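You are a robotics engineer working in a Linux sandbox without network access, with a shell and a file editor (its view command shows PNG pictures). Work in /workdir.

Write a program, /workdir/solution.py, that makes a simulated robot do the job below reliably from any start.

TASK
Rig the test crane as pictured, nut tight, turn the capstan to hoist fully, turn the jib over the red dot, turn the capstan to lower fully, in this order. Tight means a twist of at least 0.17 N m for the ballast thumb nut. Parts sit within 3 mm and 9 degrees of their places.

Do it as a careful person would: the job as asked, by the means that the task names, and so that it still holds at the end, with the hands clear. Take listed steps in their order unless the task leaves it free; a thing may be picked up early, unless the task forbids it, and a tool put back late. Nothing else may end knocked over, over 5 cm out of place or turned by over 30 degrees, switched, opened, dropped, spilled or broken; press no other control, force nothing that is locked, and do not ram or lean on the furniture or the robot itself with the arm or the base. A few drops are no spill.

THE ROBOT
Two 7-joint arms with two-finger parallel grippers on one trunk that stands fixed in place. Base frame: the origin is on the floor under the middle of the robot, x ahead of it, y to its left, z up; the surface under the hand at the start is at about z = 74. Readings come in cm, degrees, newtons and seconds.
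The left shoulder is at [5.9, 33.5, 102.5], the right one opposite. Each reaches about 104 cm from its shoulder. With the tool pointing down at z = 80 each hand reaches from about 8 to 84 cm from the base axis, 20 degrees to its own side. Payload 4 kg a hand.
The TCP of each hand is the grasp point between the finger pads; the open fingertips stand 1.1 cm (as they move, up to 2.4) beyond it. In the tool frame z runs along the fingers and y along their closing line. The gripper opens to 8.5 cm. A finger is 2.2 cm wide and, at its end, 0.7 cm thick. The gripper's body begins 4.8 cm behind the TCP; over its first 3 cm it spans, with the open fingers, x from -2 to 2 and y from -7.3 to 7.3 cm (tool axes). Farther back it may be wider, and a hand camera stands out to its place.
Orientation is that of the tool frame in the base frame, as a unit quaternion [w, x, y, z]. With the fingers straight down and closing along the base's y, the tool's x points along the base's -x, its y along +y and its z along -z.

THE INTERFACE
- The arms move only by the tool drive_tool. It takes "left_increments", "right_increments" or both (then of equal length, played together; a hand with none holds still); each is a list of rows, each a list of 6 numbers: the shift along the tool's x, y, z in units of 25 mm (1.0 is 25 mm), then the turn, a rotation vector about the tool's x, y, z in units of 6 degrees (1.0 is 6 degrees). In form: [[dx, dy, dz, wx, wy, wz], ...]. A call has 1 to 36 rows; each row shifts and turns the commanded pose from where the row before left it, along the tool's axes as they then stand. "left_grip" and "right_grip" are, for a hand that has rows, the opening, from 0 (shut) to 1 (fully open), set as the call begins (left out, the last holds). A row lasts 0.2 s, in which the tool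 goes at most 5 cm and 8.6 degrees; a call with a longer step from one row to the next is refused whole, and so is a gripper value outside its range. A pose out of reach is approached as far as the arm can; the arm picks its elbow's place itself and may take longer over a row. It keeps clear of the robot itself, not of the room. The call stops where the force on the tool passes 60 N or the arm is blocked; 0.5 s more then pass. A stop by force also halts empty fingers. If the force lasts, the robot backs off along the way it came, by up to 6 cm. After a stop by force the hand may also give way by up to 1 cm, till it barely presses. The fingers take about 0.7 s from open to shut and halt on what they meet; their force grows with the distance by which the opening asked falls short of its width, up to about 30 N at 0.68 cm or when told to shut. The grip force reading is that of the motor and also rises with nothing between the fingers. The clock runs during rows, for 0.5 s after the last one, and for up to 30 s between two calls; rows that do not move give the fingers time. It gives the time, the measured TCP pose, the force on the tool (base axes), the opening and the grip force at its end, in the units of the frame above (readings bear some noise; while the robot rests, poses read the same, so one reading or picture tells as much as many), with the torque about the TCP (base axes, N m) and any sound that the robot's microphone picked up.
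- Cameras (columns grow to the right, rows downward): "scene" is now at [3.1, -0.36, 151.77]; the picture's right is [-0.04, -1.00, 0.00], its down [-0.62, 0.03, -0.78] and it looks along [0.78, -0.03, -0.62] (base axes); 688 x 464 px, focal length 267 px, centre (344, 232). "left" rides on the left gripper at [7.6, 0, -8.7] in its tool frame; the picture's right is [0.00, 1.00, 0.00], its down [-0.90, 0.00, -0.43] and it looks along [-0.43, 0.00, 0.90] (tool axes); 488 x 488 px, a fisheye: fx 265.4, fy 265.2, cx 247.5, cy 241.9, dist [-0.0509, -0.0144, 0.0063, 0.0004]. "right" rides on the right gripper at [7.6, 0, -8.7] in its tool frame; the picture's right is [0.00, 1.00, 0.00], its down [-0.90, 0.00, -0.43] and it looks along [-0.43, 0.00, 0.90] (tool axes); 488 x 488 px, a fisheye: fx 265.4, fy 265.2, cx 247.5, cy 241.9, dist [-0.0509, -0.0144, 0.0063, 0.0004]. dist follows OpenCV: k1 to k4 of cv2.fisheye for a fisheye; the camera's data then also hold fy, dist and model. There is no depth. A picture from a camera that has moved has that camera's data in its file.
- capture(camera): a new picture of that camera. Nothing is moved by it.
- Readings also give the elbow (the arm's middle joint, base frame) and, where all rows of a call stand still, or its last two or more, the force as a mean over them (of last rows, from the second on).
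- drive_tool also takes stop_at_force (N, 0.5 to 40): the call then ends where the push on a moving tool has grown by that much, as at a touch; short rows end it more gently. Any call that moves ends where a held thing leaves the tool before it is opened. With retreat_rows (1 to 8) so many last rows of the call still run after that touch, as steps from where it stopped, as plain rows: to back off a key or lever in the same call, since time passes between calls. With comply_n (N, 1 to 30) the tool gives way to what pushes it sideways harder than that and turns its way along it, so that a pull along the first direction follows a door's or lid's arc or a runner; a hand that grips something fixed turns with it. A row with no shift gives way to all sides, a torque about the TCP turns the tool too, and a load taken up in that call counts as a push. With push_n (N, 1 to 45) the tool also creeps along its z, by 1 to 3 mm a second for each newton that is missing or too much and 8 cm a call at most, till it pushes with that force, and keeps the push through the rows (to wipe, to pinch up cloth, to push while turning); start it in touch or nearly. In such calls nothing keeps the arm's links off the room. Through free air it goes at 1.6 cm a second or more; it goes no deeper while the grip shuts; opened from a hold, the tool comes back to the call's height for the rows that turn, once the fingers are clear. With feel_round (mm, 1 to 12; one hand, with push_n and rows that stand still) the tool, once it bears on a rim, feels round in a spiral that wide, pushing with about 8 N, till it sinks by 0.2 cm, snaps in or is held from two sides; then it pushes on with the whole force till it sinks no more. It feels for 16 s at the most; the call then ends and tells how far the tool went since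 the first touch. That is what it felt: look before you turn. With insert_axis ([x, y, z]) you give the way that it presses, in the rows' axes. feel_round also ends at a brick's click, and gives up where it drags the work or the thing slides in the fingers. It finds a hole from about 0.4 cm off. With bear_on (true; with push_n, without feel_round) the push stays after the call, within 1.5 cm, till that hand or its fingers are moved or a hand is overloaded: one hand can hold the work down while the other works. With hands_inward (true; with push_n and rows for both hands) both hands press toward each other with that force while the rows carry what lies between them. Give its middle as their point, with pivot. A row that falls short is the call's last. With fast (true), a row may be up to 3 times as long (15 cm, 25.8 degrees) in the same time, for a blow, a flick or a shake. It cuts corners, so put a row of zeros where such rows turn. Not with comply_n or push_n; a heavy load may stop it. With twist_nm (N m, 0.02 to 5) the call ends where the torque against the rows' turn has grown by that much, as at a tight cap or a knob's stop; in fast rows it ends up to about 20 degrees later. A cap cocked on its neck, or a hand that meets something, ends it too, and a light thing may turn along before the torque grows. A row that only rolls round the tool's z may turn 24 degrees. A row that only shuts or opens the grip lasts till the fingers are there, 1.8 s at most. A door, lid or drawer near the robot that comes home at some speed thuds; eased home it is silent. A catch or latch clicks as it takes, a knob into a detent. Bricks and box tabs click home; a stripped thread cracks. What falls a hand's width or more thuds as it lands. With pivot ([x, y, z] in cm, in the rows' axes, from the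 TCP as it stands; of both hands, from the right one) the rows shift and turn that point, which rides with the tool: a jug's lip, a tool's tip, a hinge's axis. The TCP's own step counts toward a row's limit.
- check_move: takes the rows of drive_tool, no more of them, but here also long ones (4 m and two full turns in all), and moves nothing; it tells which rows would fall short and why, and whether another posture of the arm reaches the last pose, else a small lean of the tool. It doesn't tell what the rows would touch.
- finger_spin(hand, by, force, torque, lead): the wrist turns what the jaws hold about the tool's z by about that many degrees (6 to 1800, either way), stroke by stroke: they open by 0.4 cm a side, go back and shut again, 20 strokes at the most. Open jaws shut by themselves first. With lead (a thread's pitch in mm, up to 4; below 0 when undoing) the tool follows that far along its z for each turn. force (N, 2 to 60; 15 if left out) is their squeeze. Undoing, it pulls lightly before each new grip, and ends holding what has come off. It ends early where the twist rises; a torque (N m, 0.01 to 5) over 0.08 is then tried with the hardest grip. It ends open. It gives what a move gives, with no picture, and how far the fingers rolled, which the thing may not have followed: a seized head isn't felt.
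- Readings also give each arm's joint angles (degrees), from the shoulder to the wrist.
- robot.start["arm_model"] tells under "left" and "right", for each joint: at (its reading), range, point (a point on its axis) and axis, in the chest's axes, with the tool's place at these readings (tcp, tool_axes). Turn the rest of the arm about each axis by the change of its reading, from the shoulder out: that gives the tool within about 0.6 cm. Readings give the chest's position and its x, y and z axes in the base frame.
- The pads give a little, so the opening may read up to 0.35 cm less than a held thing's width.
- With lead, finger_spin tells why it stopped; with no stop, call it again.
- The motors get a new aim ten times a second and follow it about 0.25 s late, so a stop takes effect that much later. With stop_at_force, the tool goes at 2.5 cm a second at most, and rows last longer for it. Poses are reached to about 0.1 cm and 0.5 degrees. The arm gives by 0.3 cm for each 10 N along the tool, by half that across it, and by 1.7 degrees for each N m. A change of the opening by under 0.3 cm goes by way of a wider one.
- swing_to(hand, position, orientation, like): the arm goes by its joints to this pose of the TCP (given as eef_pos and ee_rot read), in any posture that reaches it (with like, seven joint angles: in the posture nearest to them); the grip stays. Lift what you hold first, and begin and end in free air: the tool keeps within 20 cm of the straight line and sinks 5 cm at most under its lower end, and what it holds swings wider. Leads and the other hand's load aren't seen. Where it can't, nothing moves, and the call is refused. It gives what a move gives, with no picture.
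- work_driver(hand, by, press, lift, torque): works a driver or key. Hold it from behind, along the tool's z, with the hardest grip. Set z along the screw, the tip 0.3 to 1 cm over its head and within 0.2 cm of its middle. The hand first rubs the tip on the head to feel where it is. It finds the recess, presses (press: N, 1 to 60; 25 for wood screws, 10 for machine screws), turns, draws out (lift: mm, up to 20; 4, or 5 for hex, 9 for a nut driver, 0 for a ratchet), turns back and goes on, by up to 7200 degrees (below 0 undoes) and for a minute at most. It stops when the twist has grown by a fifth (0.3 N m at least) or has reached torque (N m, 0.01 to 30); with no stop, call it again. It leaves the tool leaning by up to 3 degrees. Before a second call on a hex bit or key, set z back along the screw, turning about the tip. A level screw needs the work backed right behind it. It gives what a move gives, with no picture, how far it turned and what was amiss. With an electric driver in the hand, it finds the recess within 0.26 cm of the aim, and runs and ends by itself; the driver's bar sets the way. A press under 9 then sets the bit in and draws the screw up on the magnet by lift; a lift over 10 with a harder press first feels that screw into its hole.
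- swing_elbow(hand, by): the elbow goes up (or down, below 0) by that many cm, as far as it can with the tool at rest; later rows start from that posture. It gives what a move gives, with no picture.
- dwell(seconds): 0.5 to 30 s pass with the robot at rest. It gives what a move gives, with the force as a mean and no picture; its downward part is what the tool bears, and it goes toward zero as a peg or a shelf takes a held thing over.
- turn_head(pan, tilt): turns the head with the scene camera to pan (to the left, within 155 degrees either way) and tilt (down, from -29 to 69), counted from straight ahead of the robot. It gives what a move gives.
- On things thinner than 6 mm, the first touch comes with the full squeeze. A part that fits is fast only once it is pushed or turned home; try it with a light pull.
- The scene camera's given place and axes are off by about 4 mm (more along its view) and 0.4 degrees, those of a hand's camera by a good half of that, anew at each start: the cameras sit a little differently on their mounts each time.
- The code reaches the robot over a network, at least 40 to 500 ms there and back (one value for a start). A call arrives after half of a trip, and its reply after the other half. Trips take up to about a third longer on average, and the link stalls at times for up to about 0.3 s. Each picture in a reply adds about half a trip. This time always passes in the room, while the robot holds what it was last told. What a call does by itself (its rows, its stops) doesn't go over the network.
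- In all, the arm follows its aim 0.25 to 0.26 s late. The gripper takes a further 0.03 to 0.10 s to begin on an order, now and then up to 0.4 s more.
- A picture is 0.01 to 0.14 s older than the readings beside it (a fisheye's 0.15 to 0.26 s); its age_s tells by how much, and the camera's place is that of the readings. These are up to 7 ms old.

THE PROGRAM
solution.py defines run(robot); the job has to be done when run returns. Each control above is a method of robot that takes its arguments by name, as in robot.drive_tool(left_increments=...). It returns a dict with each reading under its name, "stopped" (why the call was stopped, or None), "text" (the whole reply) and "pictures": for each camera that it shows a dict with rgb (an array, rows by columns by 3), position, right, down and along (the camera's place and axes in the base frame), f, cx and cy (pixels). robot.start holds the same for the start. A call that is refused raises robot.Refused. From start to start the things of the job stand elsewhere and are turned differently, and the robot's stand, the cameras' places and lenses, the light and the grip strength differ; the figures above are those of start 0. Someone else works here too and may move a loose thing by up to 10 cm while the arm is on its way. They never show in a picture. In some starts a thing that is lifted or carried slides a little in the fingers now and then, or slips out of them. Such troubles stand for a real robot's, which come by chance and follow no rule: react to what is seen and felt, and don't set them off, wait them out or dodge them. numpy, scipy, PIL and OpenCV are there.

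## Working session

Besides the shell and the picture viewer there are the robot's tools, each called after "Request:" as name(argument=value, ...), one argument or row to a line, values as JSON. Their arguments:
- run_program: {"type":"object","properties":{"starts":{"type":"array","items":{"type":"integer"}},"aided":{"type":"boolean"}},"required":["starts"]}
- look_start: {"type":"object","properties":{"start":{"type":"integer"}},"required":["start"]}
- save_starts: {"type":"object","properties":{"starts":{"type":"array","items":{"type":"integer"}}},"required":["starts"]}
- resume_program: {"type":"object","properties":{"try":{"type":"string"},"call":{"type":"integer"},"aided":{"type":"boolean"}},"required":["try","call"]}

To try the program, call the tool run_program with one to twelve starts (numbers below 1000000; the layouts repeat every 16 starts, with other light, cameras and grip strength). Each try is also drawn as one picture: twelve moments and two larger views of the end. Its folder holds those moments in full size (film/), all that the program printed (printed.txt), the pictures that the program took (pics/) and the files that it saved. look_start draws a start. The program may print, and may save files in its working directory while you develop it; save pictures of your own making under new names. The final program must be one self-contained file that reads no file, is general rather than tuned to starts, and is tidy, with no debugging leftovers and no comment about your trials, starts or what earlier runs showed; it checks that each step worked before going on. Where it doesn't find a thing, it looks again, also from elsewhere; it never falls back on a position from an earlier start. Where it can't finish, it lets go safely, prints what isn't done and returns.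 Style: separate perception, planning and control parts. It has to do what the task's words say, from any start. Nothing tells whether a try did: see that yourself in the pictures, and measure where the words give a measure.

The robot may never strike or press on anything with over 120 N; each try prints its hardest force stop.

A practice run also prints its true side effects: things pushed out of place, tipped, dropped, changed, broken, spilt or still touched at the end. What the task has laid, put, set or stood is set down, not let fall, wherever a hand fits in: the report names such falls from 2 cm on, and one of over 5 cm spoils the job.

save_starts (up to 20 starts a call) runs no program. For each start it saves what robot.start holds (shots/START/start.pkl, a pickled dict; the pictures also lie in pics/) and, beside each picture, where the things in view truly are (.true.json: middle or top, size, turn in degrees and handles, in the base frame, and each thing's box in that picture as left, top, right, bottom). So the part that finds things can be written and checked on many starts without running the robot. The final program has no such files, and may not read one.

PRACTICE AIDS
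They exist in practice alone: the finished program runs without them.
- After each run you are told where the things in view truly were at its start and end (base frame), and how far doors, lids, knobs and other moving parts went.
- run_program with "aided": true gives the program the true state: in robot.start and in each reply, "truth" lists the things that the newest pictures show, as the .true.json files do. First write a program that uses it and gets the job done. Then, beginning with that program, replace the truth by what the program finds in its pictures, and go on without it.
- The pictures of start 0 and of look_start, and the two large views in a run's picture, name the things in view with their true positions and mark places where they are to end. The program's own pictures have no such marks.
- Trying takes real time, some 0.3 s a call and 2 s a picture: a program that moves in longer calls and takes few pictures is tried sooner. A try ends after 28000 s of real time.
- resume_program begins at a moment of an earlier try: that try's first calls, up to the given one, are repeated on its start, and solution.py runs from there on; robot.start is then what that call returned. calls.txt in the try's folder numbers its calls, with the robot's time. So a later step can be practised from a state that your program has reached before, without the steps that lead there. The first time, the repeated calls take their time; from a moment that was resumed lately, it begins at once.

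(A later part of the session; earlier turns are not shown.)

Request:
run_program(
  starts=[524,525,526,527,528,529,530,531,532,533,534,535],
)

```text
start 524: the program ran to its end; ended at 1042 s after 691 calls; force stops 0; side effects: none; picture: runs/028_start524/film.png
truly, at the start (base frame, cm): ballast slab middle [72.4, 30.7, 75.1], turned -13.0 degrees; ballast slab middle [65.9, 30.6, 75.1], turned 166.0 degrees; ballast slab middle [46.6, 16.1, 75.0], turned 102.0 degrees; ballast thumb nut middle [57.5, 38.2, 74.7], turned 19.0 degrees; engine hood middle [39.0, 24.4, 75.6], turned 12.0 degrees; exhaust stack middle [69.0, 18.2, 76.5], turned 171.0 degrees; crane cab middle [54.6, 29.6, 76.6], turned -117.0 degrees; capstan knob middle [51.1, 23.7, 75.5], turned 122.0 degrees; capstan middle [57.5, -9.1, 82.1], turned to -0.0 degrees (shut 0.0, open 300.0); jib middle [57.5, -13.4, 83.7], turned to 0.0 degrees (shut 0.0, open 170.0); hoist rope middle [57.5, -27.3, 93.6], turned to -0.0 degrees (shut -60.0, open 60.0); hook block middle [57.5, -27.3, 80.0], slid to -0.0 (shut -0.1, open 8.2); crane test site middle [61.0, -12.5, 77.0], turned -90.0 degrees; crane parts board middle [61.0, 19.5, 74.7], turned -90.0 degrees
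truly, at the end (base frame, cm): ballast slab middle [50.0, -17.5, 83.7], turned 33.0 degrees; ballast slab middle [50.0, -17.4, 82.5], turned 33.0 degrees; ballast slab middle [50.0, -17.4, 81.3], turned 34.0 degrees; ballast thumb nut middle [50.0, -17.5, 85.0], turned -128.0 degrees; engine hood middle [57.1, -8.2, 82.3], turned 33.0 degrees; exhaust stack middle [58.1, -7.6, 85.0], turned 47.0 degrees; crane cab middle [61.8, -14.1, 82.7], turned 33.0 degrees; capstan knob middle [54.7, -14.4, 84.8], turned 177.0 degrees; capstan middle [54.7, -14.4, 82.1], turned to 0.3 degrees (shut 0.0, open 300.0); jib middle [58.2, -12.0, 83.7], turned to 123.4 degrees (shut 0.0, open 170.0); blue club t-shirt middle [55.5, -46.5, 77.1]; blue bench towel middle [39.5, 64.0, 75.6]; yellow duster middle [53.5, 60.8, 75.6]
truly, parts that move: capstan turns from 0 (shut) to 300 (open) degrees: -0 at the start, -0 to 298.5 on the way, 0.3 at the end; jib turns from 0 (shut) to 170 (open) degrees: 0 at the start, 0 to 123.4 on the way, 123.4 at the end; hoist rope turns from -60 (shut) to 60 (open) degrees: -0 at the start, -0.3 to 0.1 on the way, -0.2 at the end; hook block slides from -1 (shut) to 82 (open) mm: -0 at the start, -0 to 78.2 on the way, 0.1 at the end
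Now finding the crane.
Now fitting the ballast slab.
Now fitting the ballast slab.
Now fitting the ballast slab.
Now fitting the thumb nut.
Now fitting the engine hood.
Now fitting the exhaust stack.
Now fitting the cab.
Now fitting the capstan knob.
Now hoisting.
Now turning the jib.
Now lowering.
Now checking the crane.
The crane is rigged and tested.

start 525: the program ran to its end; ended at 1049 s after 646 calls; force stops 0; side effects: none; picture: runs/028_start525/film.png
truly, at the start (base frame, cm): ballast slab middle [41.3, 33.1, 74.6], turned -136.0 degrees; ballast slab middle [79.0, 29.1, 75.1], turned -95.0 degrees; ballast slab middle [86.7, 36.3, 74.6], turned -61.0 degrees; ballast thumb nut middle [46.7, 17.3, 74.7], turned 28.0 degrees; engine hood middle [70.8, 40.0, 75.6], turned -169.0 degrees; exhaust stack middle [67.7, 9.9, 76.5], turned 165.0 degrees; crane cab middle [48.6, 10.6, 76.0], turned -85.0 degrees; capstan knob middle [56.4, 9.4, 75.5], turned 80.0 degrees; capstan middle [62.5, -9.1, 82.1], turned to -0.0 degrees (shut 0.0, open 300.0); jib middle [62.5, -13.4, 83.7], turned to 0.0 degrees (shut 0.0, open 170.0); hoist rope middle [62.5, -27.3, 93.6], turned to -0.0 degrees (shut -60.0, open 60.0); hook block middle [62.5, -27.3, 80.0], slid to -0.0 (shut -0.1, open 8.2); crane test site middle [66.0, -12.5, 77.0], turned -90.0 degrees; crane parts board middle [66.0, 19.5, 74.7], turned -90.0 degrees; blue club t-shirt middle [60.5, -46.5, 77.1]
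truly, at the end (base frame, cm): ballast slab middle [54.7, -17.0, 81.3], turned -150.0 degrees; ballast slab middle [54.7, -17.0, 82.5], turned -150.0 degrees; ballast slab middle [54.7, -17.0, 83.7], turned 30.0 degrees; ballast thumb nut middle [54.7, -17.0, 85.0], turned 35.0 degrees; engine hood middle [62.3, -8.2, 82.3], turned 30.0 degrees; exhaust stack middle [63.3, -7.6, 85.0], turned -166.0 degrees; crane cab middle [66.7, -14.3, 82.7], turned 30.0 degrees; capstan knob middle [59.6, -14.2, 84.8], turned -39.0 degrees; capstan middle [59.6, -14.2, 82.1], turned to 0.2 degrees (shut 0.0, open 300.0); jib middle [63.2, -12.0, 83.7], turned to 120.2 degrees (shut 0.0, open 170.0); blue bench towel middle [44.5, 64.0, 75.6]; blue club t-shirt middle [60.5, -46.5, 77.1]; yellow duster middle [58.5, 60.8, 75.6]
truly, parts that move: capstan turns from 0 (shut) to 300 (open) degrees: -0 at the start, -0 to 298.5 on the way, 0.2 at the end; jib turns from 0 (shut) to 170 (open) degrees: 0 at the start, 0 to 120.9 on the way, 120.2 at the end; hoist rope turns from -60 (shut) to 60 (open) degrees: -0 at the start, -0.5 to 0.3 on the way, -0.2 at the end; hook block slides from -1 (shut) to 82 (open) mm: -0 at the start, -0 to 78.2 on the way, 0 at the end
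Now finding the crane.
Now fitting the ballast slab.
Now fitting the ballast slab.
Now fitting the ballast slab.
Now fitting the thumb nut.
Now fitting the engine hood.
Now fitting the exhaust stack.
Now fitting the cab.
Now fitting the capstan knob.
Now hoisting.
Now turning the jib.
Now lowering.
Now checking the crane.
The crane is rigged and tested.

start 526: the program ran to its end; ended at 1190 s after 721 calls; force stops 0; side effects: none; picture: runs/028_start526/film.png
truly, at the start (base frame, cm): ballast slab middle [49.4, 16.9, 74.6], turned 16.0 degrees; ballast slab middle [51.0, 37.5, 74.6], turned -148.0 degrees; ballast slab middle [66.8, 39.0, 74.6], turned -44.0 degrees; ballast thumb nut middle [55.4, 24.6, 75.3], turned 17.0 degrees; engine hood middle [72.1, 27.4, 76.2], turned 122.0 degrees; exhaust stack middle [80.4, 13.3, 75.9], turned 38.0 degrees; crane cab middle [47.9, 26.0, 76.0], turned -76.0 degrees; capstan knob middle [63.5, 13.8, 75.5], turned 110.0 degrees; capstan middle [62.5, -9.1, 82.1], turned to -0.0 degrees (shut 0.0, open 300.0); jib middle [62.5, -13.4, 83.7], turned to 0.0 degrees (shut 0.0, open 170.0); hoist rope middle [62.5, -27.3, 93.6], turned to -0.0 degrees (shut -60.0, open 60.0); hook block middle [62.5, -27.3, 80.0], slid to -0.0 (shut -0.1, open 8.2); crane test site middle [66.0, -12.5, 77.0], turned -90.0 degrees; crane parts board middle [66.0, 19.5, 74.7], turned -90.0 degrees; blue club t-shirt middle [60.5, -46.5, 77.1]; yellow duster middle [58.5, 60.9, 75.6]
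truly, at the end (base frame, cm): ballast slab middle [54.8, -17.1, 81.3], turned -149.0 degrees; ballast slab middle [54.8, -17.1, 82.5], turned 31.0 degrees; ballast slab middle [54.8, -17.1, 83.7], turned 31.0 degrees; ballast thumb nut middle [54.8, -17.1, 85.0], turned -72.0 degrees; engine hood middle [62.2, -8.2, 82.3], turned 31.0 degrees; exhaust stack middle [63.3, -7.6, 85.0], turned -46.0 degrees; crane cab middle [66.8, -14.2, 82.7], turned 31.0 degrees; capstan knob middle [59.6, -14.2, 84.8], turned 42.0 degrees; capstan middle [59.6, -14.2, 82.1], turned to 1.1 degrees (shut 0.0, open 300.0); jib middle [63.2, -12.0, 83.7], turned to 121.2 degrees (shut 0.0, open 170.0); blue bench towel middle [44.5, 64.0, 75.6]; blue club t-shirt middle [60.5, -46.5, 77.1]; yellow duster middle [58.5, 60.9, 75.6]
truly, parts that move: capstan turns from 0 (shut) to 300 (open) degrees: -0 at the start, -0 to 299.9 on the way, 1.1 at the end; jib turns from 0 (shut) to 170 (open) degrees: 0 at the start, 0 to 121.2 on the way, 121.2 at the end; hoist rope turns from -60 (shut) to 60 (open) degrees: -0 at the start, -0.2 to 0.9 on the way, 0 at the end; hook block slides from -1 (shut) to 82 (open) mm: -0 at the start, -0 to 78.5 on the way, 0.3 at the end
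Now finding the crane.
Now fitting the ballast slab.
Setback: the ballast slab slipped out of the left hand.
Now fitting the ballast slab.
Now fitting the ballast slab.
Setback: the ballast slab slipped out of the left hand.
Now fitting the thumb nut.
Setback: the thumb nut slipped out of the left hand.
Now fitting the engine hood.
Now fitting the exhaust stack.
Now fitting the cab.
Now fitting the capstan knob.
Now hoisting.
Now turning the jib.
Now lowering.
Now checking the crane.
The crane is rigged and tested.

start 527: the program ran to its end; ended at 1073 s after 709 calls; force stops 0; side effects: none; picture: runs/028_start527/film.png
truly, at the start (base frame, cm): ballast slab middle [71.3, 35.4, 74.6], turned -89.0 degrees; ballast slab middle [42.5, 35.3, 74.6], turned 54.0 degrees; ballast slab middle [57.0, 11.0, 75.2], turned -95.0 degrees; ballast thumb nut middle [63.2, 28.4, 75.3], turned -117.0 degrees; engine hood middle [50.5, 25.8, 76.2], turned 178.0 degrees; exhaust stack middle [49.0, 19.5, 76.5], turned 164.0 degrees; crane cab middle [59.6, 22.7, 76.6], turned 86.0 degrees; capstan knob middle [72.6, 27.1, 75.5], turned 11.0 degrees; capstan middle [57.5, -9.1, 82.1], turned to -0.0 degrees (shut 0.0, open 300.0); jib middle [57.5, -13.4, 83.7], turned to 0.0 degrees (shut 0.0, open 170.0); hoist rope middle [57.5, -27.3, 93.6], turned to -0.0 degrees (shut -60.0, open 60.0); hook block middle [57.5, -27.3, 80.0], slid to -0.0 (shut -0.1, open 8.2); crane test site middle [61.0, -12.5, 77.0], turned -90.0 degrees; crane parts board middle [61.0, 19.5, 74.7], turned -90.0 degrees; blue club t-shirt middle [55.5, -46.5, 77.1]
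truly, at the end (base frame, cm): ballast slab middle [49.7, -17.1, 83.7], turned -150.0 degrees; ballast slab middle [49.7, -17.1, 82.5], turned 30.0 degrees; ballast slab middle [49.7, -17.1, 81.3], turned -150.0 degrees; ballast thumb nut middle [49.7, -17.1, 85.0], turned 91.0 degrees; engine hood middle [57.3, -8.2, 82.3], turned 31.0 degrees; exhaust stack middle [58.3, -7.6, 85.0], turned -165.0 degrees; crane cab middle [61.7, -14.3, 82.7], turned 30.0 degrees; capstan knob middle [54.6, -14.2, 84.8], turned 15.0 degrees; capstan middle [54.6, -14.2, 82.1], turned to 0.7 degrees (shut 0.0, open 300.0); jib middle [58.2, -12.0, 83.7], turned to 120.6 degrees (shut 0.0, open 170.0); blue club t-shirt middle [55.5, -46.5, 77.1]; blue bench towel middle [39.5, 64.0, 75.6]; yellow duster middle [53.5, 60.8, 75.6]
truly, parts that move: capstan turns from 0 (shut) to 300 (open) degrees: -0 at the start, -0 to 299.9 on the way, 0.7 at the end; jib turns from 0 (shut) to 170 (open) degrees: 0 at the start, 0 to 120.8 on the way, 120.6 at the end; hoist rope turns from -60 (shut) to 60 (open) degrees: -0 at the start, -0.4 to 0.1 on the way, 0 at the end; hook block slides from -1 (shut) to 82 (open) mm: -0 at the start, -0 to 78.5 on the way, 0.2 at the end
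Now finding the crane.
Now fitting the ballast slab.
Now fitting the ballast slab.
Setback: the ballast slab has been moved.
Now fitting the ballast slab.
Now fitting the thumb nut.
Now fitting the engine hood.
Now fitting the exhaust stack.
Now fitting the cab.
Now fitting the capstan knob.
Now hoisting.
Now turning the jib.
Now lowering.
Now checking the crane.
The crane is rigged and tested.

start 528: the program ran to its end; ended at 1017 s after 726 calls; force stops 0; side effects: none; picture: runs/028_start528/film.png
truly, at the start (base frame, cm): ballast slab middle [70.3, 23.1, 75.2], turned -77.0 degrees; ballast slab middle [78.9, 13.3, 75.1], turned 43.0 degrees; ballast slab middle [61.4, 22.7, 75.2], turned -125.0 degrees; ballast thumb nut middle [54.7, 16.5, 75.3], turned -48.0 degrees; engine hood middle [77.4, 23.6, 76.2], turned -2.0 degrees; exhaust stack middle [67.6, 17.0, 76.5], turned -147.0 degrees; crane cab middle [54.3, 23.8, 76.6], turned -95.0 degrees; capstan knob middle [50.2, 8.2, 74.9], turned -119.0 degrees; capstan middle [62.5, -14.1, 82.1], turned to -0.0 degrees (shut 0.0, open 300.0); jib middle [62.5, -18.4, 83.7], turned to 0.0 degrees (shut 0.0, open 170.0); hoist rope middle [62.5, -32.3, 93.6], turned to -0.0 degrees (shut -60.0, open 60.0); hook block middle [62.5, -32.3, 80.0], slid to -0.0 (shut -0.1, open 8.2); crane parts board middle [66.0, 14.5, 74.7], turned -90.0 degrees; crane test site middle [66.0, -17.5, 77.0], turned -90.0 degrees; yellow duster middle [58.5, 55.9, 75.6]; blue club t-shirt middle [60.5, -51.5, 77.1]
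truly, at the end (base frame, cm): ballast slab middle [54.8, -22.2, 82.5], turned -149.0 degrees; ballast slab middle [54.8, -22.1, 83.7], turned 31.0 degrees; ballast slab middle [54.7, -22.1, 81.3], turned -149.0 degrees; ballast thumb nut middle [54.8, -22.1, 85.0], turned -46.0 degrees; engine hood middle [62.3, -13.2, 82.3], turned 31.0 degrees; exhaust stack middle [63.3, -12.6, 85.0], turned 101.0 degrees; crane cab middle [66.8, -19.2, 82.7], turned 31.0 degrees; capstan knob middle [59.6, -19.2, 84.8], turned -94.0 degrees; capstan middle [59.6, -19.2, 82.1], turned to 0.7 degrees (shut 0.0, open 300.0); jib middle [63.2, -17.0, 83.7], turned to 121.1 degrees (shut 0.0, open 170.0); blue bench towel middle [44.5, 59.0, 75.6]; blue club t-shirt middle [60.5, -51.5, 77.1]; yellow duster middle [58.5, 55.9, 75.6]
truly, parts that move: capstan turns from 0 (shut) to 300 (open) degrees: -0 at the start, -0 to 299.9 on the way, 0.7 at the end; jib turns from 0 (shut) to 170 (open) degrees: 0 at the start, 0 to 121.1 on the way, 121.1 at the end; hoist rope turns from -60 (shut) to 60 (open) degrees: -0 at the start, -0.3 to 1.4 on the way, 0 at the end; hook block slides from -1 (shut) to 82 (open) mm: -0 at the start, -0 to 78.5 on the way, 0.2 at the end
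Now finding the crane.
Now fitting the ballast slab.
Now fitting the ballast slab.
Setback: the ballast slab slipped out of the right hand.
Now fitting the ballast slab.
Setback: the ballast slab slipped out of the left hand.
Now fitting the thumb nut.
Now fitting the engine hood.
Now fitting the exhaust stack.
Now fitting the cab.
Now fitting the capstan knob.
Now hoisting.
Now turning the jib.
Now lowering.
Now checking the crane.
The crane is rigged and tested.

start 529: the program ran to its end; ended at 1254 s after 833 calls; force stops 0; side effects: none; picture: runs/028_start529/film.png
truly, at the start (base frame, cm): ballast slab middle [53.6, 33.7, 74.6], turned 50.0 degrees; ballast slab middle [66.7, 17.5, 75.2], turned -35.0 degrees; ballast slab middle [78.1, 29.1, 75.2], turned 156.0 degrees; ballast thumb nut middle [71.1, 39.3, 74.7], turned 19.0 degrees; engine hood middle [43.4, 8.8, 75.6], turned 63.0 degrees; exhaust stack middle [59.9, 8.2, 75.9], turned -127.0 degrees; crane cab middle [70.7, 29.3, 76.6], turned -98.0 degrees; capstan knob middle [74.7, 13.1, 75.5], turned -82.0 degrees; capstan middle [62.5, -9.1, 82.1], turned to -0.0 degrees (shut 0.0, open 300.0); jib middle [62.5, -13.4, 83.7], turned to 0.0 degrees (shut 0.0, open 170.0); hoist rope middle [62.5, -27.3, 93.6], turned to -0.0 degrees (shut -60.0, open 60.0); blue bench towel middle [44.5, 64.0, 75.6]; hook block middle [62.5, -27.3, 80.0], slid to -0.0 (shut -0.1, open 8.2); crane test site middle [66.0, -12.5, 77.0], turned -90.0 degrees; yellow duster middle [58.5, 60.9, 75.6]
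truly, at the end (base frame, cm): ballast slab middle [54.9, -17.3, 82.5], turned -148.0 degrees; ballast slab middle [55.0, -17.3, 81.3], turned 32.0 degrees; ballast slab middle [54.9, -17.3, 83.7], turned 32.0 degrees; ballast thumb nut middle [54.9, -17.3, 85.0], turned 16.0 degrees; engine hood middle [62.2, -8.2, 82.3], turned 32.0 degrees; exhaust stack middle [63.2, -7.6, 85.0], turned 111.0 degrees; crane cab middle [66.8, -14.2, 82.7], turned 32.0 degrees; capstan knob middle [59.7, -14.3, 84.8], turned -132.0 degrees; capstan middle [59.7, -14.3, 82.1], turned to 0.4 degrees (shut 0.0, open 300.0); jib middle [63.3, -12.0, 83.7], turned to 122.3 degrees (shut 0.0, open 170.0); blue bench towel middle [44.5, 64.0, 75.6]; blue club t-shirt middle [60.5, -46.5, 77.1]; yellow duster middle [58.5, 60.9, 75.6]
truly, parts that move: capstan turns from 0 (shut) to 300 (open) degrees: -0 at the start, -0 to 299.6 on the way, 0.4 at the end; jib turns from 0 (shut) to 170 (open) degrees: 0 at the start, 0 to 122.7 on the way, 122.3 at the end; hoist rope turns from -60 (shut) to 60 (open) degrees: -0 at the start, -0.1 to 0.1 on the way, 0.1 at the end; hook block slides from -1 (shut) to 82 (open) mm: -0 at the start, -0 to 78.4 on the way, 0.1 at the end
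Now finding the crane.
Now fitting the ballast slab.
Now fitting the ballast slab.
Setback: the ballast slab has been moved.
Now fitting the ballast slab.
Setback: the ballast slab slipped out of the left hand.
Now fitting the thumb nut.
Now fitting the engine hood.
Now fitting the exhaust stack.
Now fitting the cab.
Setback: the cab slipped out of the left hand.
Now fitting the capstan knob.
Setback: the capstan knob slipped out of the left hand.
Now hoisting.
Now turning the jib.
Now lowering.
Now checking the crane.
The crane is rigged and tested.

start 530: the program ran to its end; ended at 1153 s after 692 calls; force stops 0; side effects: none; picture: runs/028_start530/film.png
truly, at the start (base frame, cm): ballast slab middle [76.9, 40.3, 74.6], turned -178.0 degrees; ballast slab middle [59.7, 8.3, 75.1], turned -76.0 degrees; ballast slab middle [52.4, 21.4, 75.0], turned -155.0 degrees; ballast thumb nut middle [54.8, 38.6, 74.7], turned -135.0 degrees; engine hood middle [75.1, 25.4, 76.2], turned 142.0 degrees; exhaust stack middle [81.8, 27.2, 75.9], turned 10.0 degrees; crane cab middle [77.5, 16.5, 76.6], turned -9.0 degrees; capstan knob middle [48.5, 30.9, 74.9], turned 165.0 degrees; capstan middle [62.5, -9.1, 82.1], turned to -0.0 degrees (shut 0.0, open 300.0); jib middle [62.5, -13.4, 83.7], turned to 0.0 degrees (shut 0.0, open 170.0); hoist rope middle [62.5, -27.3, 93.6], turned to -0.0 degrees (shut -60.0, open 60.0); hook block middle [62.5, -27.3, 80.0], slid to -0.0 (shut -0.1, open 8.2); crane test site middle [66.0, -12.5, 77.0], turned -90.0 degrees; crane parts board middle [66.0, 19.5, 74.7], turned -90.0 degrees; blue club t-shirt middle [60.5, -46.5, 77.1]
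truly, at the end (base frame, cm): ballast slab middle [54.9, -17.3, 83.7], turned 32.0 degrees; ballast slab middle [54.9, -17.3, 81.3], turned -147.0 degrees; ballast slab middle [54.9, -17.3, 82.5], turned -148.0 degrees; ballast thumb nut middle [54.9, -17.3, 85.0], turned -131.0 degrees; engine hood middle [62.2, -8.2, 82.3], turned 32.0 degrees; exhaust stack middle [63.2, -7.6, 85.0], turned 134.0 degrees; crane cab middle [66.8, -14.2, 82.7], turned 32.0 degrees; capstan knob middle [59.6, -14.3, 84.8], turned 80.0 degrees; capstan middle [59.6, -14.3, 82.1], turned to 1.0 degrees (shut 0.0, open 300.0); jib middle [63.2, -12.0, 83.7], turned to 122.1 degrees (shut 0.0, open 170.0); blue bench towel middle [44.5, 64.0, 75.6]; blue club t-shirt middle [60.5, -46.5, 77.1]; yellow duster middle [58.5, 60.8, 75.6]
truly, parts that move: capstan turns from 0 (shut) to 300 (open) degrees: -0 at the start, -0 to 298.9 on the way, 1 at the end; jib turns from 0 (shut) to 170 (open) degrees: 0 at the start, 0 to 122.1 on the way, 122.1 at the end; hoist rope turns from -60 (shut) to 60 (open) degrees: -0 at the start, -0.4 to 0.8 on the way, -0.1 at the end; hook block slides from -1 (shut) to 82 (open) mm: -0 at the start, -0 to 78.3 on the way, 0.3 at the end
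Now finding the crane.
Now fitting the ballast slab.
Now fitting the ballast slab.
Now fitting the ballast slab.
Now fitting the thumb nut.
Now fitting the engine hood.
Now fitting the exhaust stack.
Now fitting the cab.
Now fitting the capstan knob.
Now hoisting.
Now turning the jib.
Now lowering.
Now checking the crane.
The crane is rigged and tested.

start 531: the program ran to its end; ended at 1094 s after 659 calls; force stops 0; side effects: none; picture: runs/028_start531/film.png
truly, at the start (base frame, cm): ballast slab middle [44.8, 22.4, 74.6], turned -167.0 degrees; ballast slab middle [66.5, 11.5, 75.2], turned 180.0 degrees; ballast slab middle [75.9, 13.5, 75.2], turned 136.0 degrees; ballast thumb nut middle [59.5, 5.1, 75.3], turned -103.0 degrees; engine hood middle [47.7, 4.9, 75.6], turned -166.0 degrees; exhaust stack middle [78.3, 25.7, 75.9], turned 16.0 degrees; crane cab middle [69.8, 34.2, 76.0], turned -3.0 degrees; capstan knob middle [65.6, 18.4, 75.5], turned 14.0 degrees; capstan middle [62.5, -14.1, 82.1], turned to -0.0 degrees (shut 0.0, open 300.0); jib middle [62.5, -18.4, 83.7], turned to 0.0 degrees (shut 0.0, open 170.0); hoist rope middle [62.5, -32.3, 93.6], turned to -0.0 degrees (shut -60.0, open 60.0); hook block middle [62.5, -32.3, 80.0], slid to -0.0 (shut -0.1, open 8.2); crane test site middle [66.0, -17.5, 77.0], turned -90.0 degrees; blue club t-shirt middle [60.5, -51.5, 77.1]; crane parts board middle [66.0, 14.5, 74.7], turned -90.0 degrees
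truly, at the end (base frame, cm): ballast slab middle [54.8, -22.0, 81.3], turned -150.0 degrees; ballast slab middle [54.8, -22.0, 82.5], turned -149.0 degrees; ballast slab middle [54.7, -22.0, 83.7], turned -149.0 degrees; ballast thumb nut middle [54.8, -22.1, 85.0], turned -105.0 degrees; engine hood middle [62.3, -13.2, 82.3], turned 31.0 degrees; exhaust stack middle [63.3, -12.6, 85.0], turned -11.0 degrees; crane cab middle [66.8, -19.2, 82.7], turned 31.0 degrees; capstan knob middle [59.6, -19.2, 84.8], turned 51.0 degrees; capstan middle [59.6, -19.2, 82.1], turned to 1.2 degrees (shut 0.0, open 300.0); jib middle [63.3, -17.0, 83.7], turned to 120.7 degrees (shut 0.0, open 170.0); blue bench towel middle [44.5, 59.0, 75.6]; blue club t-shirt middle [60.5, -51.5, 77.1]; yellow duster middle [58.5, 55.9, 75.6]
truly, parts that move: capstan turns from 0 (shut) to 300 (open) degrees: -0 at the start, -0 to 298.5 on the way, 1.2 at the end; jib turns from 0 (shut) to 170 (open) degrees: 0 at the start, 0 to 120.8 on the way, 120.7 at the end; hoist rope turns from -60 (shut) to 60 (open) degrees: -0 at the start, -0 to 0.1 on the way, 0 at the end; hook block slides from -1 (shut) to 82 (open) mm: -0 at the start, -0 to 78.2 on the way, 0.3 at the end
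Now finding the crane.
Now fitting the ballast slab.
Now fitting the ballast slab.
Now fitting the ballast slab.
Now fitting the thumb nut.
Now fitting the engine hood.
Now fitting the exhaust stack.
Now fitting the cab.
Now fitting the capstan knob.
Now hoisting.
Now turning the jib.
Now lowering.
Now checking the crane.
The crane is rigged and tested.

start 532: the program ran to its end; ended at 1116 s after 651 calls; force stops 0; side effects: none; picture: runs/028_start532/film.png
truly, at the start (base frame, cm): ballast slab middle [43.9, 4.7, 74.6], turned 43.0 degrees; ballast slab middle [65.2, 9.1, 75.2], turned -66.0 degrees; ballast slab middle [64.5, 0.4, 75.2], turned -140.0 degrees; ballast thumb nut middle [50.2, 25.3, 74.7], turned -71.0 degrees; engine hood middle [56.9, 2.8, 76.2], turned -114.0 degrees; exhaust stack middle [49.1, 18.5, 76.5], turned -149.0 degrees; crane cab middle [69.5, 19.3, 76.6], turned 144.0 degrees; capstan knob middle [56.9, 12.2, 75.5], turned -86.0 degrees; capstan middle [57.5, -19.1, 82.1], turned to -0.0 degrees (shut 0.0, open 300.0); jib middle [57.5, -23.4, 83.7], turned to 0.0 degrees (shut 0.0, open 170.0); hoist rope middle [57.5, -37.3, 93.6], turned to -0.0 degrees (shut -60.0, open 60.0); hook block middle [57.5, -37.3, 80.0], slid to -0.0 (shut -0.1, open 8.2); crane test site middle [61.0, -22.5, 77.0], turned -90.0 degrees; crane parts board middle [61.0, 9.5, 74.7], turned -90.0 degrees; blue club t-shirt middle [55.5, -56.5, 77.1]; yellow duster middle [53.5, 50.9, 75.6]
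truly, at the end (base frame, cm): ballast slab middle [50.0, -27.3, 81.3], turned 33.0 degrees; ballast slab middle [49.9, -27.3, 83.7], turned -148.0 degrees; ballast slab middle [49.9, -27.3, 82.5], turned -148.0 degrees; ballast thumb nut middle [50.0, -27.3, 85.0], turned -161.0 degrees; engine hood middle [57.1, -18.2, 82.3], turned 32.0 degrees; exhaust stack middle [58.1, -17.5, 85.0], turned 179.0 degrees; crane cab middle [61.8, -24.1, 82.7], turned 33.0 degrees; capstan knob middle [54.7, -24.3, 84.8], turned 168.0 degrees; capstan middle [54.7, -24.3, 82.1], turned to 1.3 degrees (shut 0.0, open 300.0); jib middle [58.2, -22.0, 83.7], turned to 122.8 degrees (shut 0.0, open 170.0); blue bench towel middle [39.5, 54.0, 75.6]; yellow duster middle [53.5, 50.9, 75.6]; blue club t-shirt middle [55.5, -56.5, 77.1]; crane test site middle [61.0, -22.5, 77.0], turned -90.0 degrees
truly, parts that move: capstan turns from 0 (shut) to 300 (open) degrees: -0 at the start, -0 to 298.6 on the way, 1.3 at the end; jib turns from 0 (shut) to 170 (open) degrees: 0 at the start, 0 to 122.8 on the way, 122.8 at the end; hoist rope turns from -60 (shut) to 60 (open) degrees: -0 at the start, -0.2 to 0.1 on the way, 0 at the end; hook block slides from -1 (shut) to 82 (open) mm: -0 at the start, -0 to 78.2 on the way, 0.3 at the end
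Now finding the crane.
Now fitting the ballast slab.
Now fitting the ballast slab.
Now fitting the ballast slab.
Now fitting the thumb nut.
Now fitting the engine hood.
Now fitting the exhaust stack.
Now fitting the cab.
Now fitting the capstan knob.
Now hoisting.
Now turning the jib.
Now lowering.
Now checking the crane.
The crane is rigged and tested.

start 533: the program ran to its end; ended at 989 s after 689 calls; force stops 0; side effects: none; picture: runs/028_start533/film.png
truly, at the start (base frame, cm): ballast slab middle [64.1, 13.6, 75.2], turned -144.0 degrees; ballast slab middle [71.8, 26.6, 74.6], turned 45.0 degrees; ballast slab middle [77.2, 0.6, 75.2], turned -148.0 degrees; ballast thumb nut middle [82.3, 26.7, 74.7], turned -27.0 degrees; engine hood middle [48.2, 11.2, 75.6], turned 26.0 degrees; exhaust stack middle [60.0, 28.7, 75.9], turned -32.0 degrees; crane cab middle [44.1, 2.5, 76.0], turned 36.0 degrees; capstan knob middle [76.3, 11.0, 75.5], turned 8.0 degrees; capstan middle [62.5, -19.1, 82.1], turned to -0.0 degrees (shut 0.0, open 300.0); jib middle [62.5, -23.4, 83.7], turned to 0.0 degrees (shut 0.0, open 170.0); hoist rope middle [62.5, -37.3, 93.6], turned to -0.0 degrees (shut -60.0, open 60.0); blue bench towel middle [44.5, 54.0, 75.6]; hook block middle [62.5, -37.3, 80.0], slid to -0.0 (shut -0.1, open 8.2); yellow duster middle [58.5, 50.9, 75.6]; crane test site middle [66.0, -22.5, 77.0], turned -90.0 degrees; blue club t-shirt middle [60.5, -56.5, 77.1]
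truly, at the end (base frame, cm): ballast slab middle [54.9, -27.4, 81.3], turned -147.0 degrees; ballast slab middle [54.9, -27.4, 83.7], turned 32.0 degrees; ballast slab middle [54.9, -27.4, 82.5], turned -147.0 degrees; ballast thumb nut middle [55.0, -27.4, 85.0], turned -11.0 degrees; engine hood middle [62.1, -18.2, 82.3], turned 33.0 degrees; exhaust stack middle [63.1, -17.5, 85.0], turned -147.0 degrees; crane cab middle [66.8, -24.1, 82.7], turned 33.0 degrees; capstan knob middle [59.7, -24.3, 84.8], turned 45.0 degrees; capstan middle [59.7, -24.3, 82.1], turned to 0.3 degrees (shut 0.0, open 300.0); jib middle [63.2, -22.0, 83.7], turned to 123.0 degrees (shut 0.0, open 170.0); blue bench towel middle [44.5, 54.0, 75.6]; yellow duster middle [58.5, 50.9, 75.6]; blue club t-shirt middle [60.5, -56.5, 77.1]
truly, parts that move: capstan turns from 0 (shut) to 300 (open) degrees: -0 at the start, -0 to 299.6 on the way, 0.3 at the end; jib turns from 0 (shut) to 170 (open) degrees: 0 at the start, 0 to 123 on the way, 123 at the end; hoist rope turns from -60 (shut) to 60 (open) degrees: -0 at the start, -0.2 to 0.1 on the way, -0.2 at the end; hook block slides from -1 (shut) to 82 (open) mm: -0 at the start, -0 to 78.4 on the way, 0.1 at the end
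Now finding the crane.
Now fitting the ballast slab.
Now fitting the ballast slab.
Now fitting the ballast slab.
Now fitting the thumb nut.
Now fitting the engine hood.
Now fitting the exhaust stack.
Now fitting the cab.
Now fitting the capstan knob.
Now hoisting.
Now turning the jib.
Now lowering.
Now checking the crane.
The crane is rigged and tested.

start 534: the program ran to its end; ended at 1082 s after 674 calls; force stops 0; side effects: none; picture: runs/028_start534/film.png
truly, at the start (base frame, cm): ballast slab middle [54.2, 25.2, 74.6], turned -65.0 degrees; ballast slab middle [54.2, 6.0, 75.2], turned 106.0 degrees; ballast slab middle [42.4, 12.3, 74.6], turned 31.0 degrees; ballast thumb nut middle [60.7, 17.6, 75.3], turned -128.0 degrees; engine hood middle [43.4, 4.0, 75.6], turned 67.0 degrees; exhaust stack middle [70.6, 4.8, 76.5], turned 97.0 degrees; crane cab middle [66.2, 9.2, 76.6], turned 44.0 degrees; capstan knob middle [75.9, 3.5, 74.9], turned -177.0 degrees; capstan middle [57.5, -19.1, 82.1], turned to -0.0 degrees (shut 0.0, open 300.0); jib middle [57.5, -23.4, 83.7], turned to 0.0 degrees (shut 0.0, open 170.0); hoist rope middle [57.5, -37.3, 93.6], turned to -0.0 degrees (shut -60.0, open 60.0); hook block middle [57.5, -37.3, 80.0], slid to -0.0 (shut -0.1, open 8.2); crane test site middle [61.0, -22.5, 77.0], turned -90.0 degrees; crane parts board middle [61.0, 9.5, 74.7], turned -90.0 degrees; blue club t-shirt middle [55.5, -56.5, 77.1]; yellow duster middle [53.5, 50.9, 75.6]
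truly, at the end (base frame, cm): ballast slab middle [49.8, -27.1, 83.7], turned -149.0 degrees; ballast slab middle [49.7, -27.1, 81.3], turned -149.0 degrees; ballast slab middle [49.7, -27.1, 82.5], turned 31.0 degrees; ballast thumb nut middle [49.8, -27.1, 85.0], turned 137.0 degrees; engine hood middle [57.3, -18.2, 82.3], turned 31.0 degrees; exhaust stack middle [58.3, -17.6, 85.0], turned -133.0 degrees; crane cab middle [61.8, -24.2, 82.7], turned 31.0 degrees; capstan knob middle [54.6, -24.2, 84.8], turned -136.0 degrees; capstan middle [54.6, -24.2, 82.1], turned to 0.5 degrees (shut 0.0, open 300.0); jib middle [58.2, -22.0, 83.7], turned to 121.0 degrees (shut 0.0, open 170.0); blue bench towel middle [39.5, 54.0, 75.6]; yellow duster middle [53.5, 50.9, 75.6]; blue club t-shirt middle [55.5, -56.5, 77.1]; crane test site middle [61.0, -22.5, 77.0], turned -90.0 degrees
truly, parts that move: capstan turns from 0 (shut) to 300 (open) degrees: -0 at the start, -0 to 298.4 on the way, 0.5 at the end; jib turns from 0 (shut) to 170 (open) degrees: 0 at the start, 0 to 122.1 on the way, 121 at the end; hoist rope turns from -60 (shut) to 60 (open) degrees: -0 at the start, -0.2 to 0.1 on the way, -0.1 at the end; hook block slides from -1 (shut) to 82 (open) mm: -0 at the start, -0 to 78.1 on the way, 0.1 at the end
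Now finding the crane.
Now fitting the ballast slab.
Setback: the ballast slab has been moved.
Now fitting the ballast slab.
Now fitting the ballast slab.
Now fitting the thumb nut.
Now fitting the engine hood.
Now fitting the exhaust stack.
Now fitting the cab.
Now fitting the capstan knob.
Now hoisting.
Now turning the jib.
Now lowering.
Now checking the crane.
The crane is rigged and tested.

start 535: the program ran to its end; ended at 1412 s after 904 calls; force stops 0; side effects: none; picture: runs/028_start535/film.png
truly, at the start (base frame, cm): ballast slab middle [47.4, 27.9, 74.6], turned -113.0 degrees; ballast slab middle [71.5, 15.7, 75.2], turned -6.0 degrees; ballast slab middle [81.2, 31.7, 74.6], turned 110.0 degrees; ballast thumb nut middle [79.9, 8.8, 75.2], turned 73.0 degrees; engine hood middle [60.7, 19.1, 76.2], turned -15.0 degrees; exhaust stack middle [52.6, 20.5, 75.9], turned 63.0 degrees; crane cab middle [64.5, 32.8, 75.3], turned -147.0 degrees; capstan knob middle [79.3, 24.8, 75.3], turned -165.0 degrees; capstan middle [62.5, -9.1, 82.1], turned to -0.0 degrees (shut 0.0, open 300.0); jib middle [62.5, -13.4, 83.7], turned to 0.0 degrees (shut 0.0, open 170.0); hoist rope middle [62.5, -27.3, 93.6], turned to -0.0 degrees (shut -60.0, open 60.0); crane parts board middle [66.0, 19.5, 74.7], turned -90.0 degrees; hook block middle [62.5, -27.3, 80.0], slid to -0.0 (shut -0.1, open 8.2); crane test site middle [66.0, -12.5, 77.0], turned -90.0 degrees
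truly, at the end (base frame, cm): ballast slab middle [55.0, -17.5, 81.3], turned -146.0 degrees; ballast slab middle [55.1, -17.6, 82.5], turned 34.0 degrees; ballast slab middle [55.1, -17.6, 83.7], turned 34.0 degrees; ballast thumb nut middle [55.1, -17.6, 85.0], turned 168.0 degrees; engine hood middle [62.0, -8.2, 82.3], turned 34.0 degrees; exhaust stack middle [63.0, -7.5, 85.0], turned -53.0 degrees; crane cab middle [66.9, -14.0, 82.7], turned 34.0 degrees; capstan knob middle [59.7, -14.4, 84.8], turned 139.0 degrees; capstan middle [59.7, -14.4, 82.1], turned to 1.1 degrees (shut 0.0, open 300.0); jib middle [63.2, -11.9, 83.7], turned to 124.5 degrees (shut 0.0, open 170.0); blue bench towel middle [44.5, 64.0, 75.6]; blue club t-shirt middle [60.5, -46.5, 77.1]; yellow duster middle [58.5, 60.9, 75.6]
truly, parts that move: capstan turns from 0 (shut) to 300 (open) degrees: -0 at the start, -0 to 299.5 on the way, 1.1 at the end; jib turns from 0 (shut) to 170 (open) degrees: 0 at the start, 0 to 124.5 on the way, 124.5 at the end; hoist rope turns from -60 (shut) to 60 (open) degrees: -0 at the start, -0.2 to 1 on the way, -0 at the end; hook block slides from -1 (shut) to 82 (open) mm: -0 at the start, -0 to 78.4 on the way, 0.3 at the end
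Now finding the crane.
Now fitting the ballast slab.
Now fitting the ballast slab.
Setback: the ballast slab slipped out of the left hand.
Now fitting the ballast slab.
Now fitting the thumb nut.
Setback: the thumb nut slipped out of the right hand.
Setback: the thumb nut slipped out of the right hand.
Now fitting the engine hood.
Now fitting the exhaust stack.
Now fitting the cab.
Now fitting the capstan knob.
Now hoisting.
Now turning the jib.
Now lowering.
Now checking the crane.
The crane is rigged and tested.
```

```bash
cd /workdir && for d in runs/027_start* runs/028_start*; do echo "$(basename $d) spins=$(grep -c finger_spin $d/calls.txt) last: $(grep finger_spin $d/calls.txt | tail -1 | cut -c1-200)"; done; echo; cat runs/02[78]_start*/printed.txt | grep -E "Setback|Not done|could not" | sed -E 's/(ballast slab|thumb nut|engine hood|exhaust stack|cab|capstan knob)/PART/g; s/(left|right)/X/' | sort | uniq -c; for k in "slipped" "proper hold" "has been moved"; do echo "$k: $(grep -l "$k" runs/02[78]_start*/printed.txt | wc -l) tries"; done; ls runs/028_start535/pics | tail -10; ls runs/028_start535/film
```

```text
027_start512 spins=3 last: 310 572.5 s finger_spin
027_start513 spins=4 last: 375 664.3 s finger_spin
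027_start514 spins=3 last: 646 1201.0 s finger_spin
027_start515 spins=3 last: 333 558.0 s finger_spin
027_start516 spins=3 last: 330 549.8 s finger_spin
027_start517 spins=3 last: 369 586.4 s finger_spin
027_start518 spins=3 last: 258 578.6 s finger_spin
027_start519 spins=3 last: 408 713.7 s finger_spin
027_start520 spins=3 last: 320 548.6 s finger_spin
027_start521 spins=3 last: 322 537.7 s finger_spin
027_start522 spins=3 last: 363 659.2 s finger_spin
027_start523 spins=3 last: 319 536.0 s finger_spin
028_start524 spins=3 last: 303 539.3 s finger_spin
028_start525 spins=3 last: 285 537.9 s finger_spin
028_start526 spins=3 last: 326 605.5 s finger_spin
028_start527 spins=3 last: 317 555.8 s finger_spin
028_start528 spins=3 last: 332 542.2 s finger_spin
028_start529 spins=3 last: 383 640.1 s finger_spin
028_start530 spins=3 last: 299 574.8 s finger_spin
028_start531 spins=3 last: 305 583.4 s finger_spin
028_start532 spins=3 last: 280 569.8 s finger_spin
028_start533 spins=3 last: 326 541.9 s finger_spin
028_start534 spins=3 last: 280 533.9 s finger_spin
028_start535 spins=3 last: 509 844.3 s finger_spin

      8 Setback: the PART has been moved.
      1 Setback: the PART isn't where it was seen.
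     18 Setback: the PART slipped out of the X hand.
      4 Setback: the X hand didn't get a proper hold of the PART.
      1 Setback: what was taken for the PART is the PART.
slipped: 7 tries
proper hold: 3 tries
has been moved: 8 tries
949_right.json
949_right.png
952_right.json
952_right.png
956_right.json
956_right.png
959_right.json
959_right.png
962_right.json
962_right.png
00_0s.png
01_54s.png
02_90s.png
03_145s.png
04_210s.png
05_324s.png
06_449s.png
07_654s.png
08_793s.png
09_987s.png
10_1157s.png
11_1412s.png
```

View /workdir/runs/028_start535/film.png

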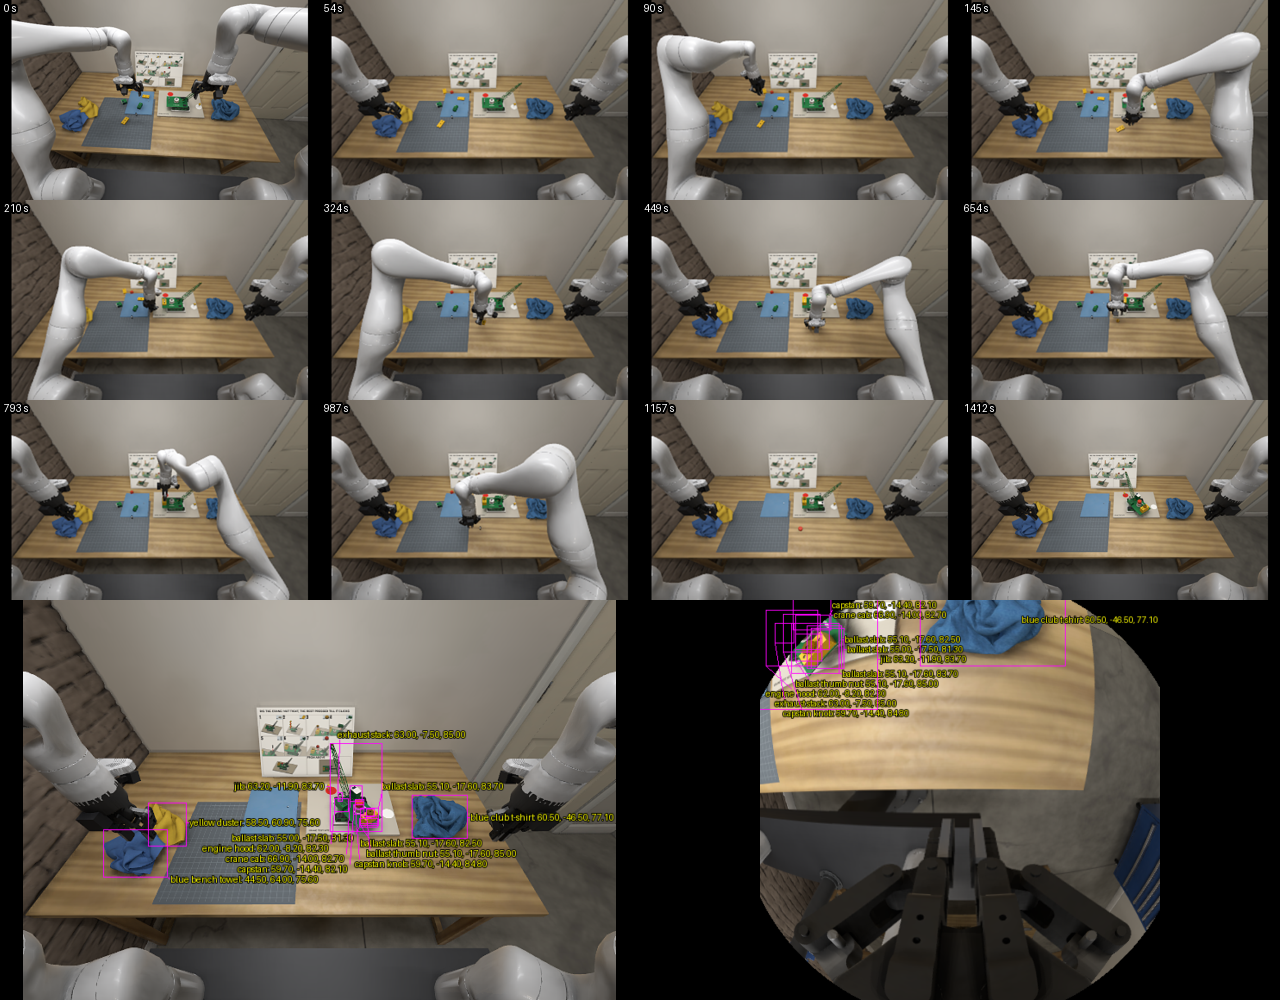

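```bash
cd /workdir && python3 - <<'E'
from PIL import Image
n=[949,952,959,962]
ims=[Image.open(f'runs/028_start535/pics/{k}_right.png').convert('RGB').resize((640,640),Image.LANCZOS) for k in n]
o=Image.new('RGB',(1280,1280))
for i,m in enumerate(ims): o.paste(m,(640*(i%2),640*(i//2)))
o.save('dev/end535.png')
E
md5sum solution.py dev/solution_028.py runs/028_start535/solution.py
```

```text
966cd991ea3c44a03daa1d3a2ae14fb7  solution.py
966cd991ea3c44a03daa1d3a2ae14fb7  dev/solution_028.py
966cd991ea3c44a03daa1d3a2ae14fb7  runs/028_start535/solution.py
```

View /workdir/dev/end535.png

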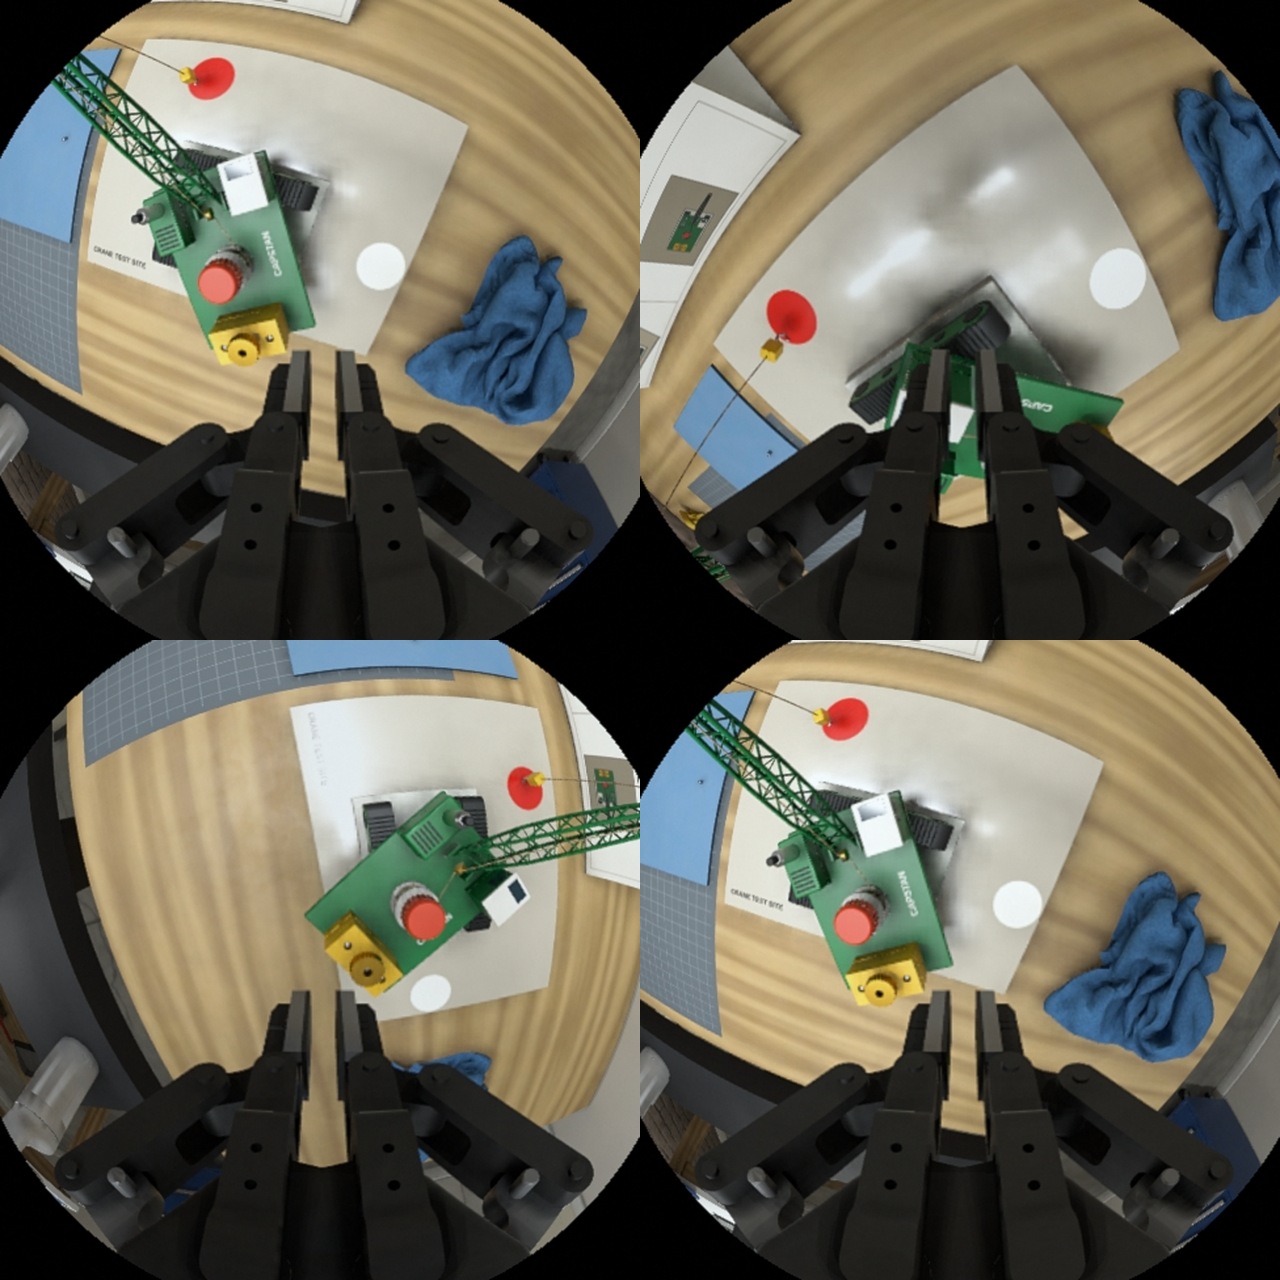

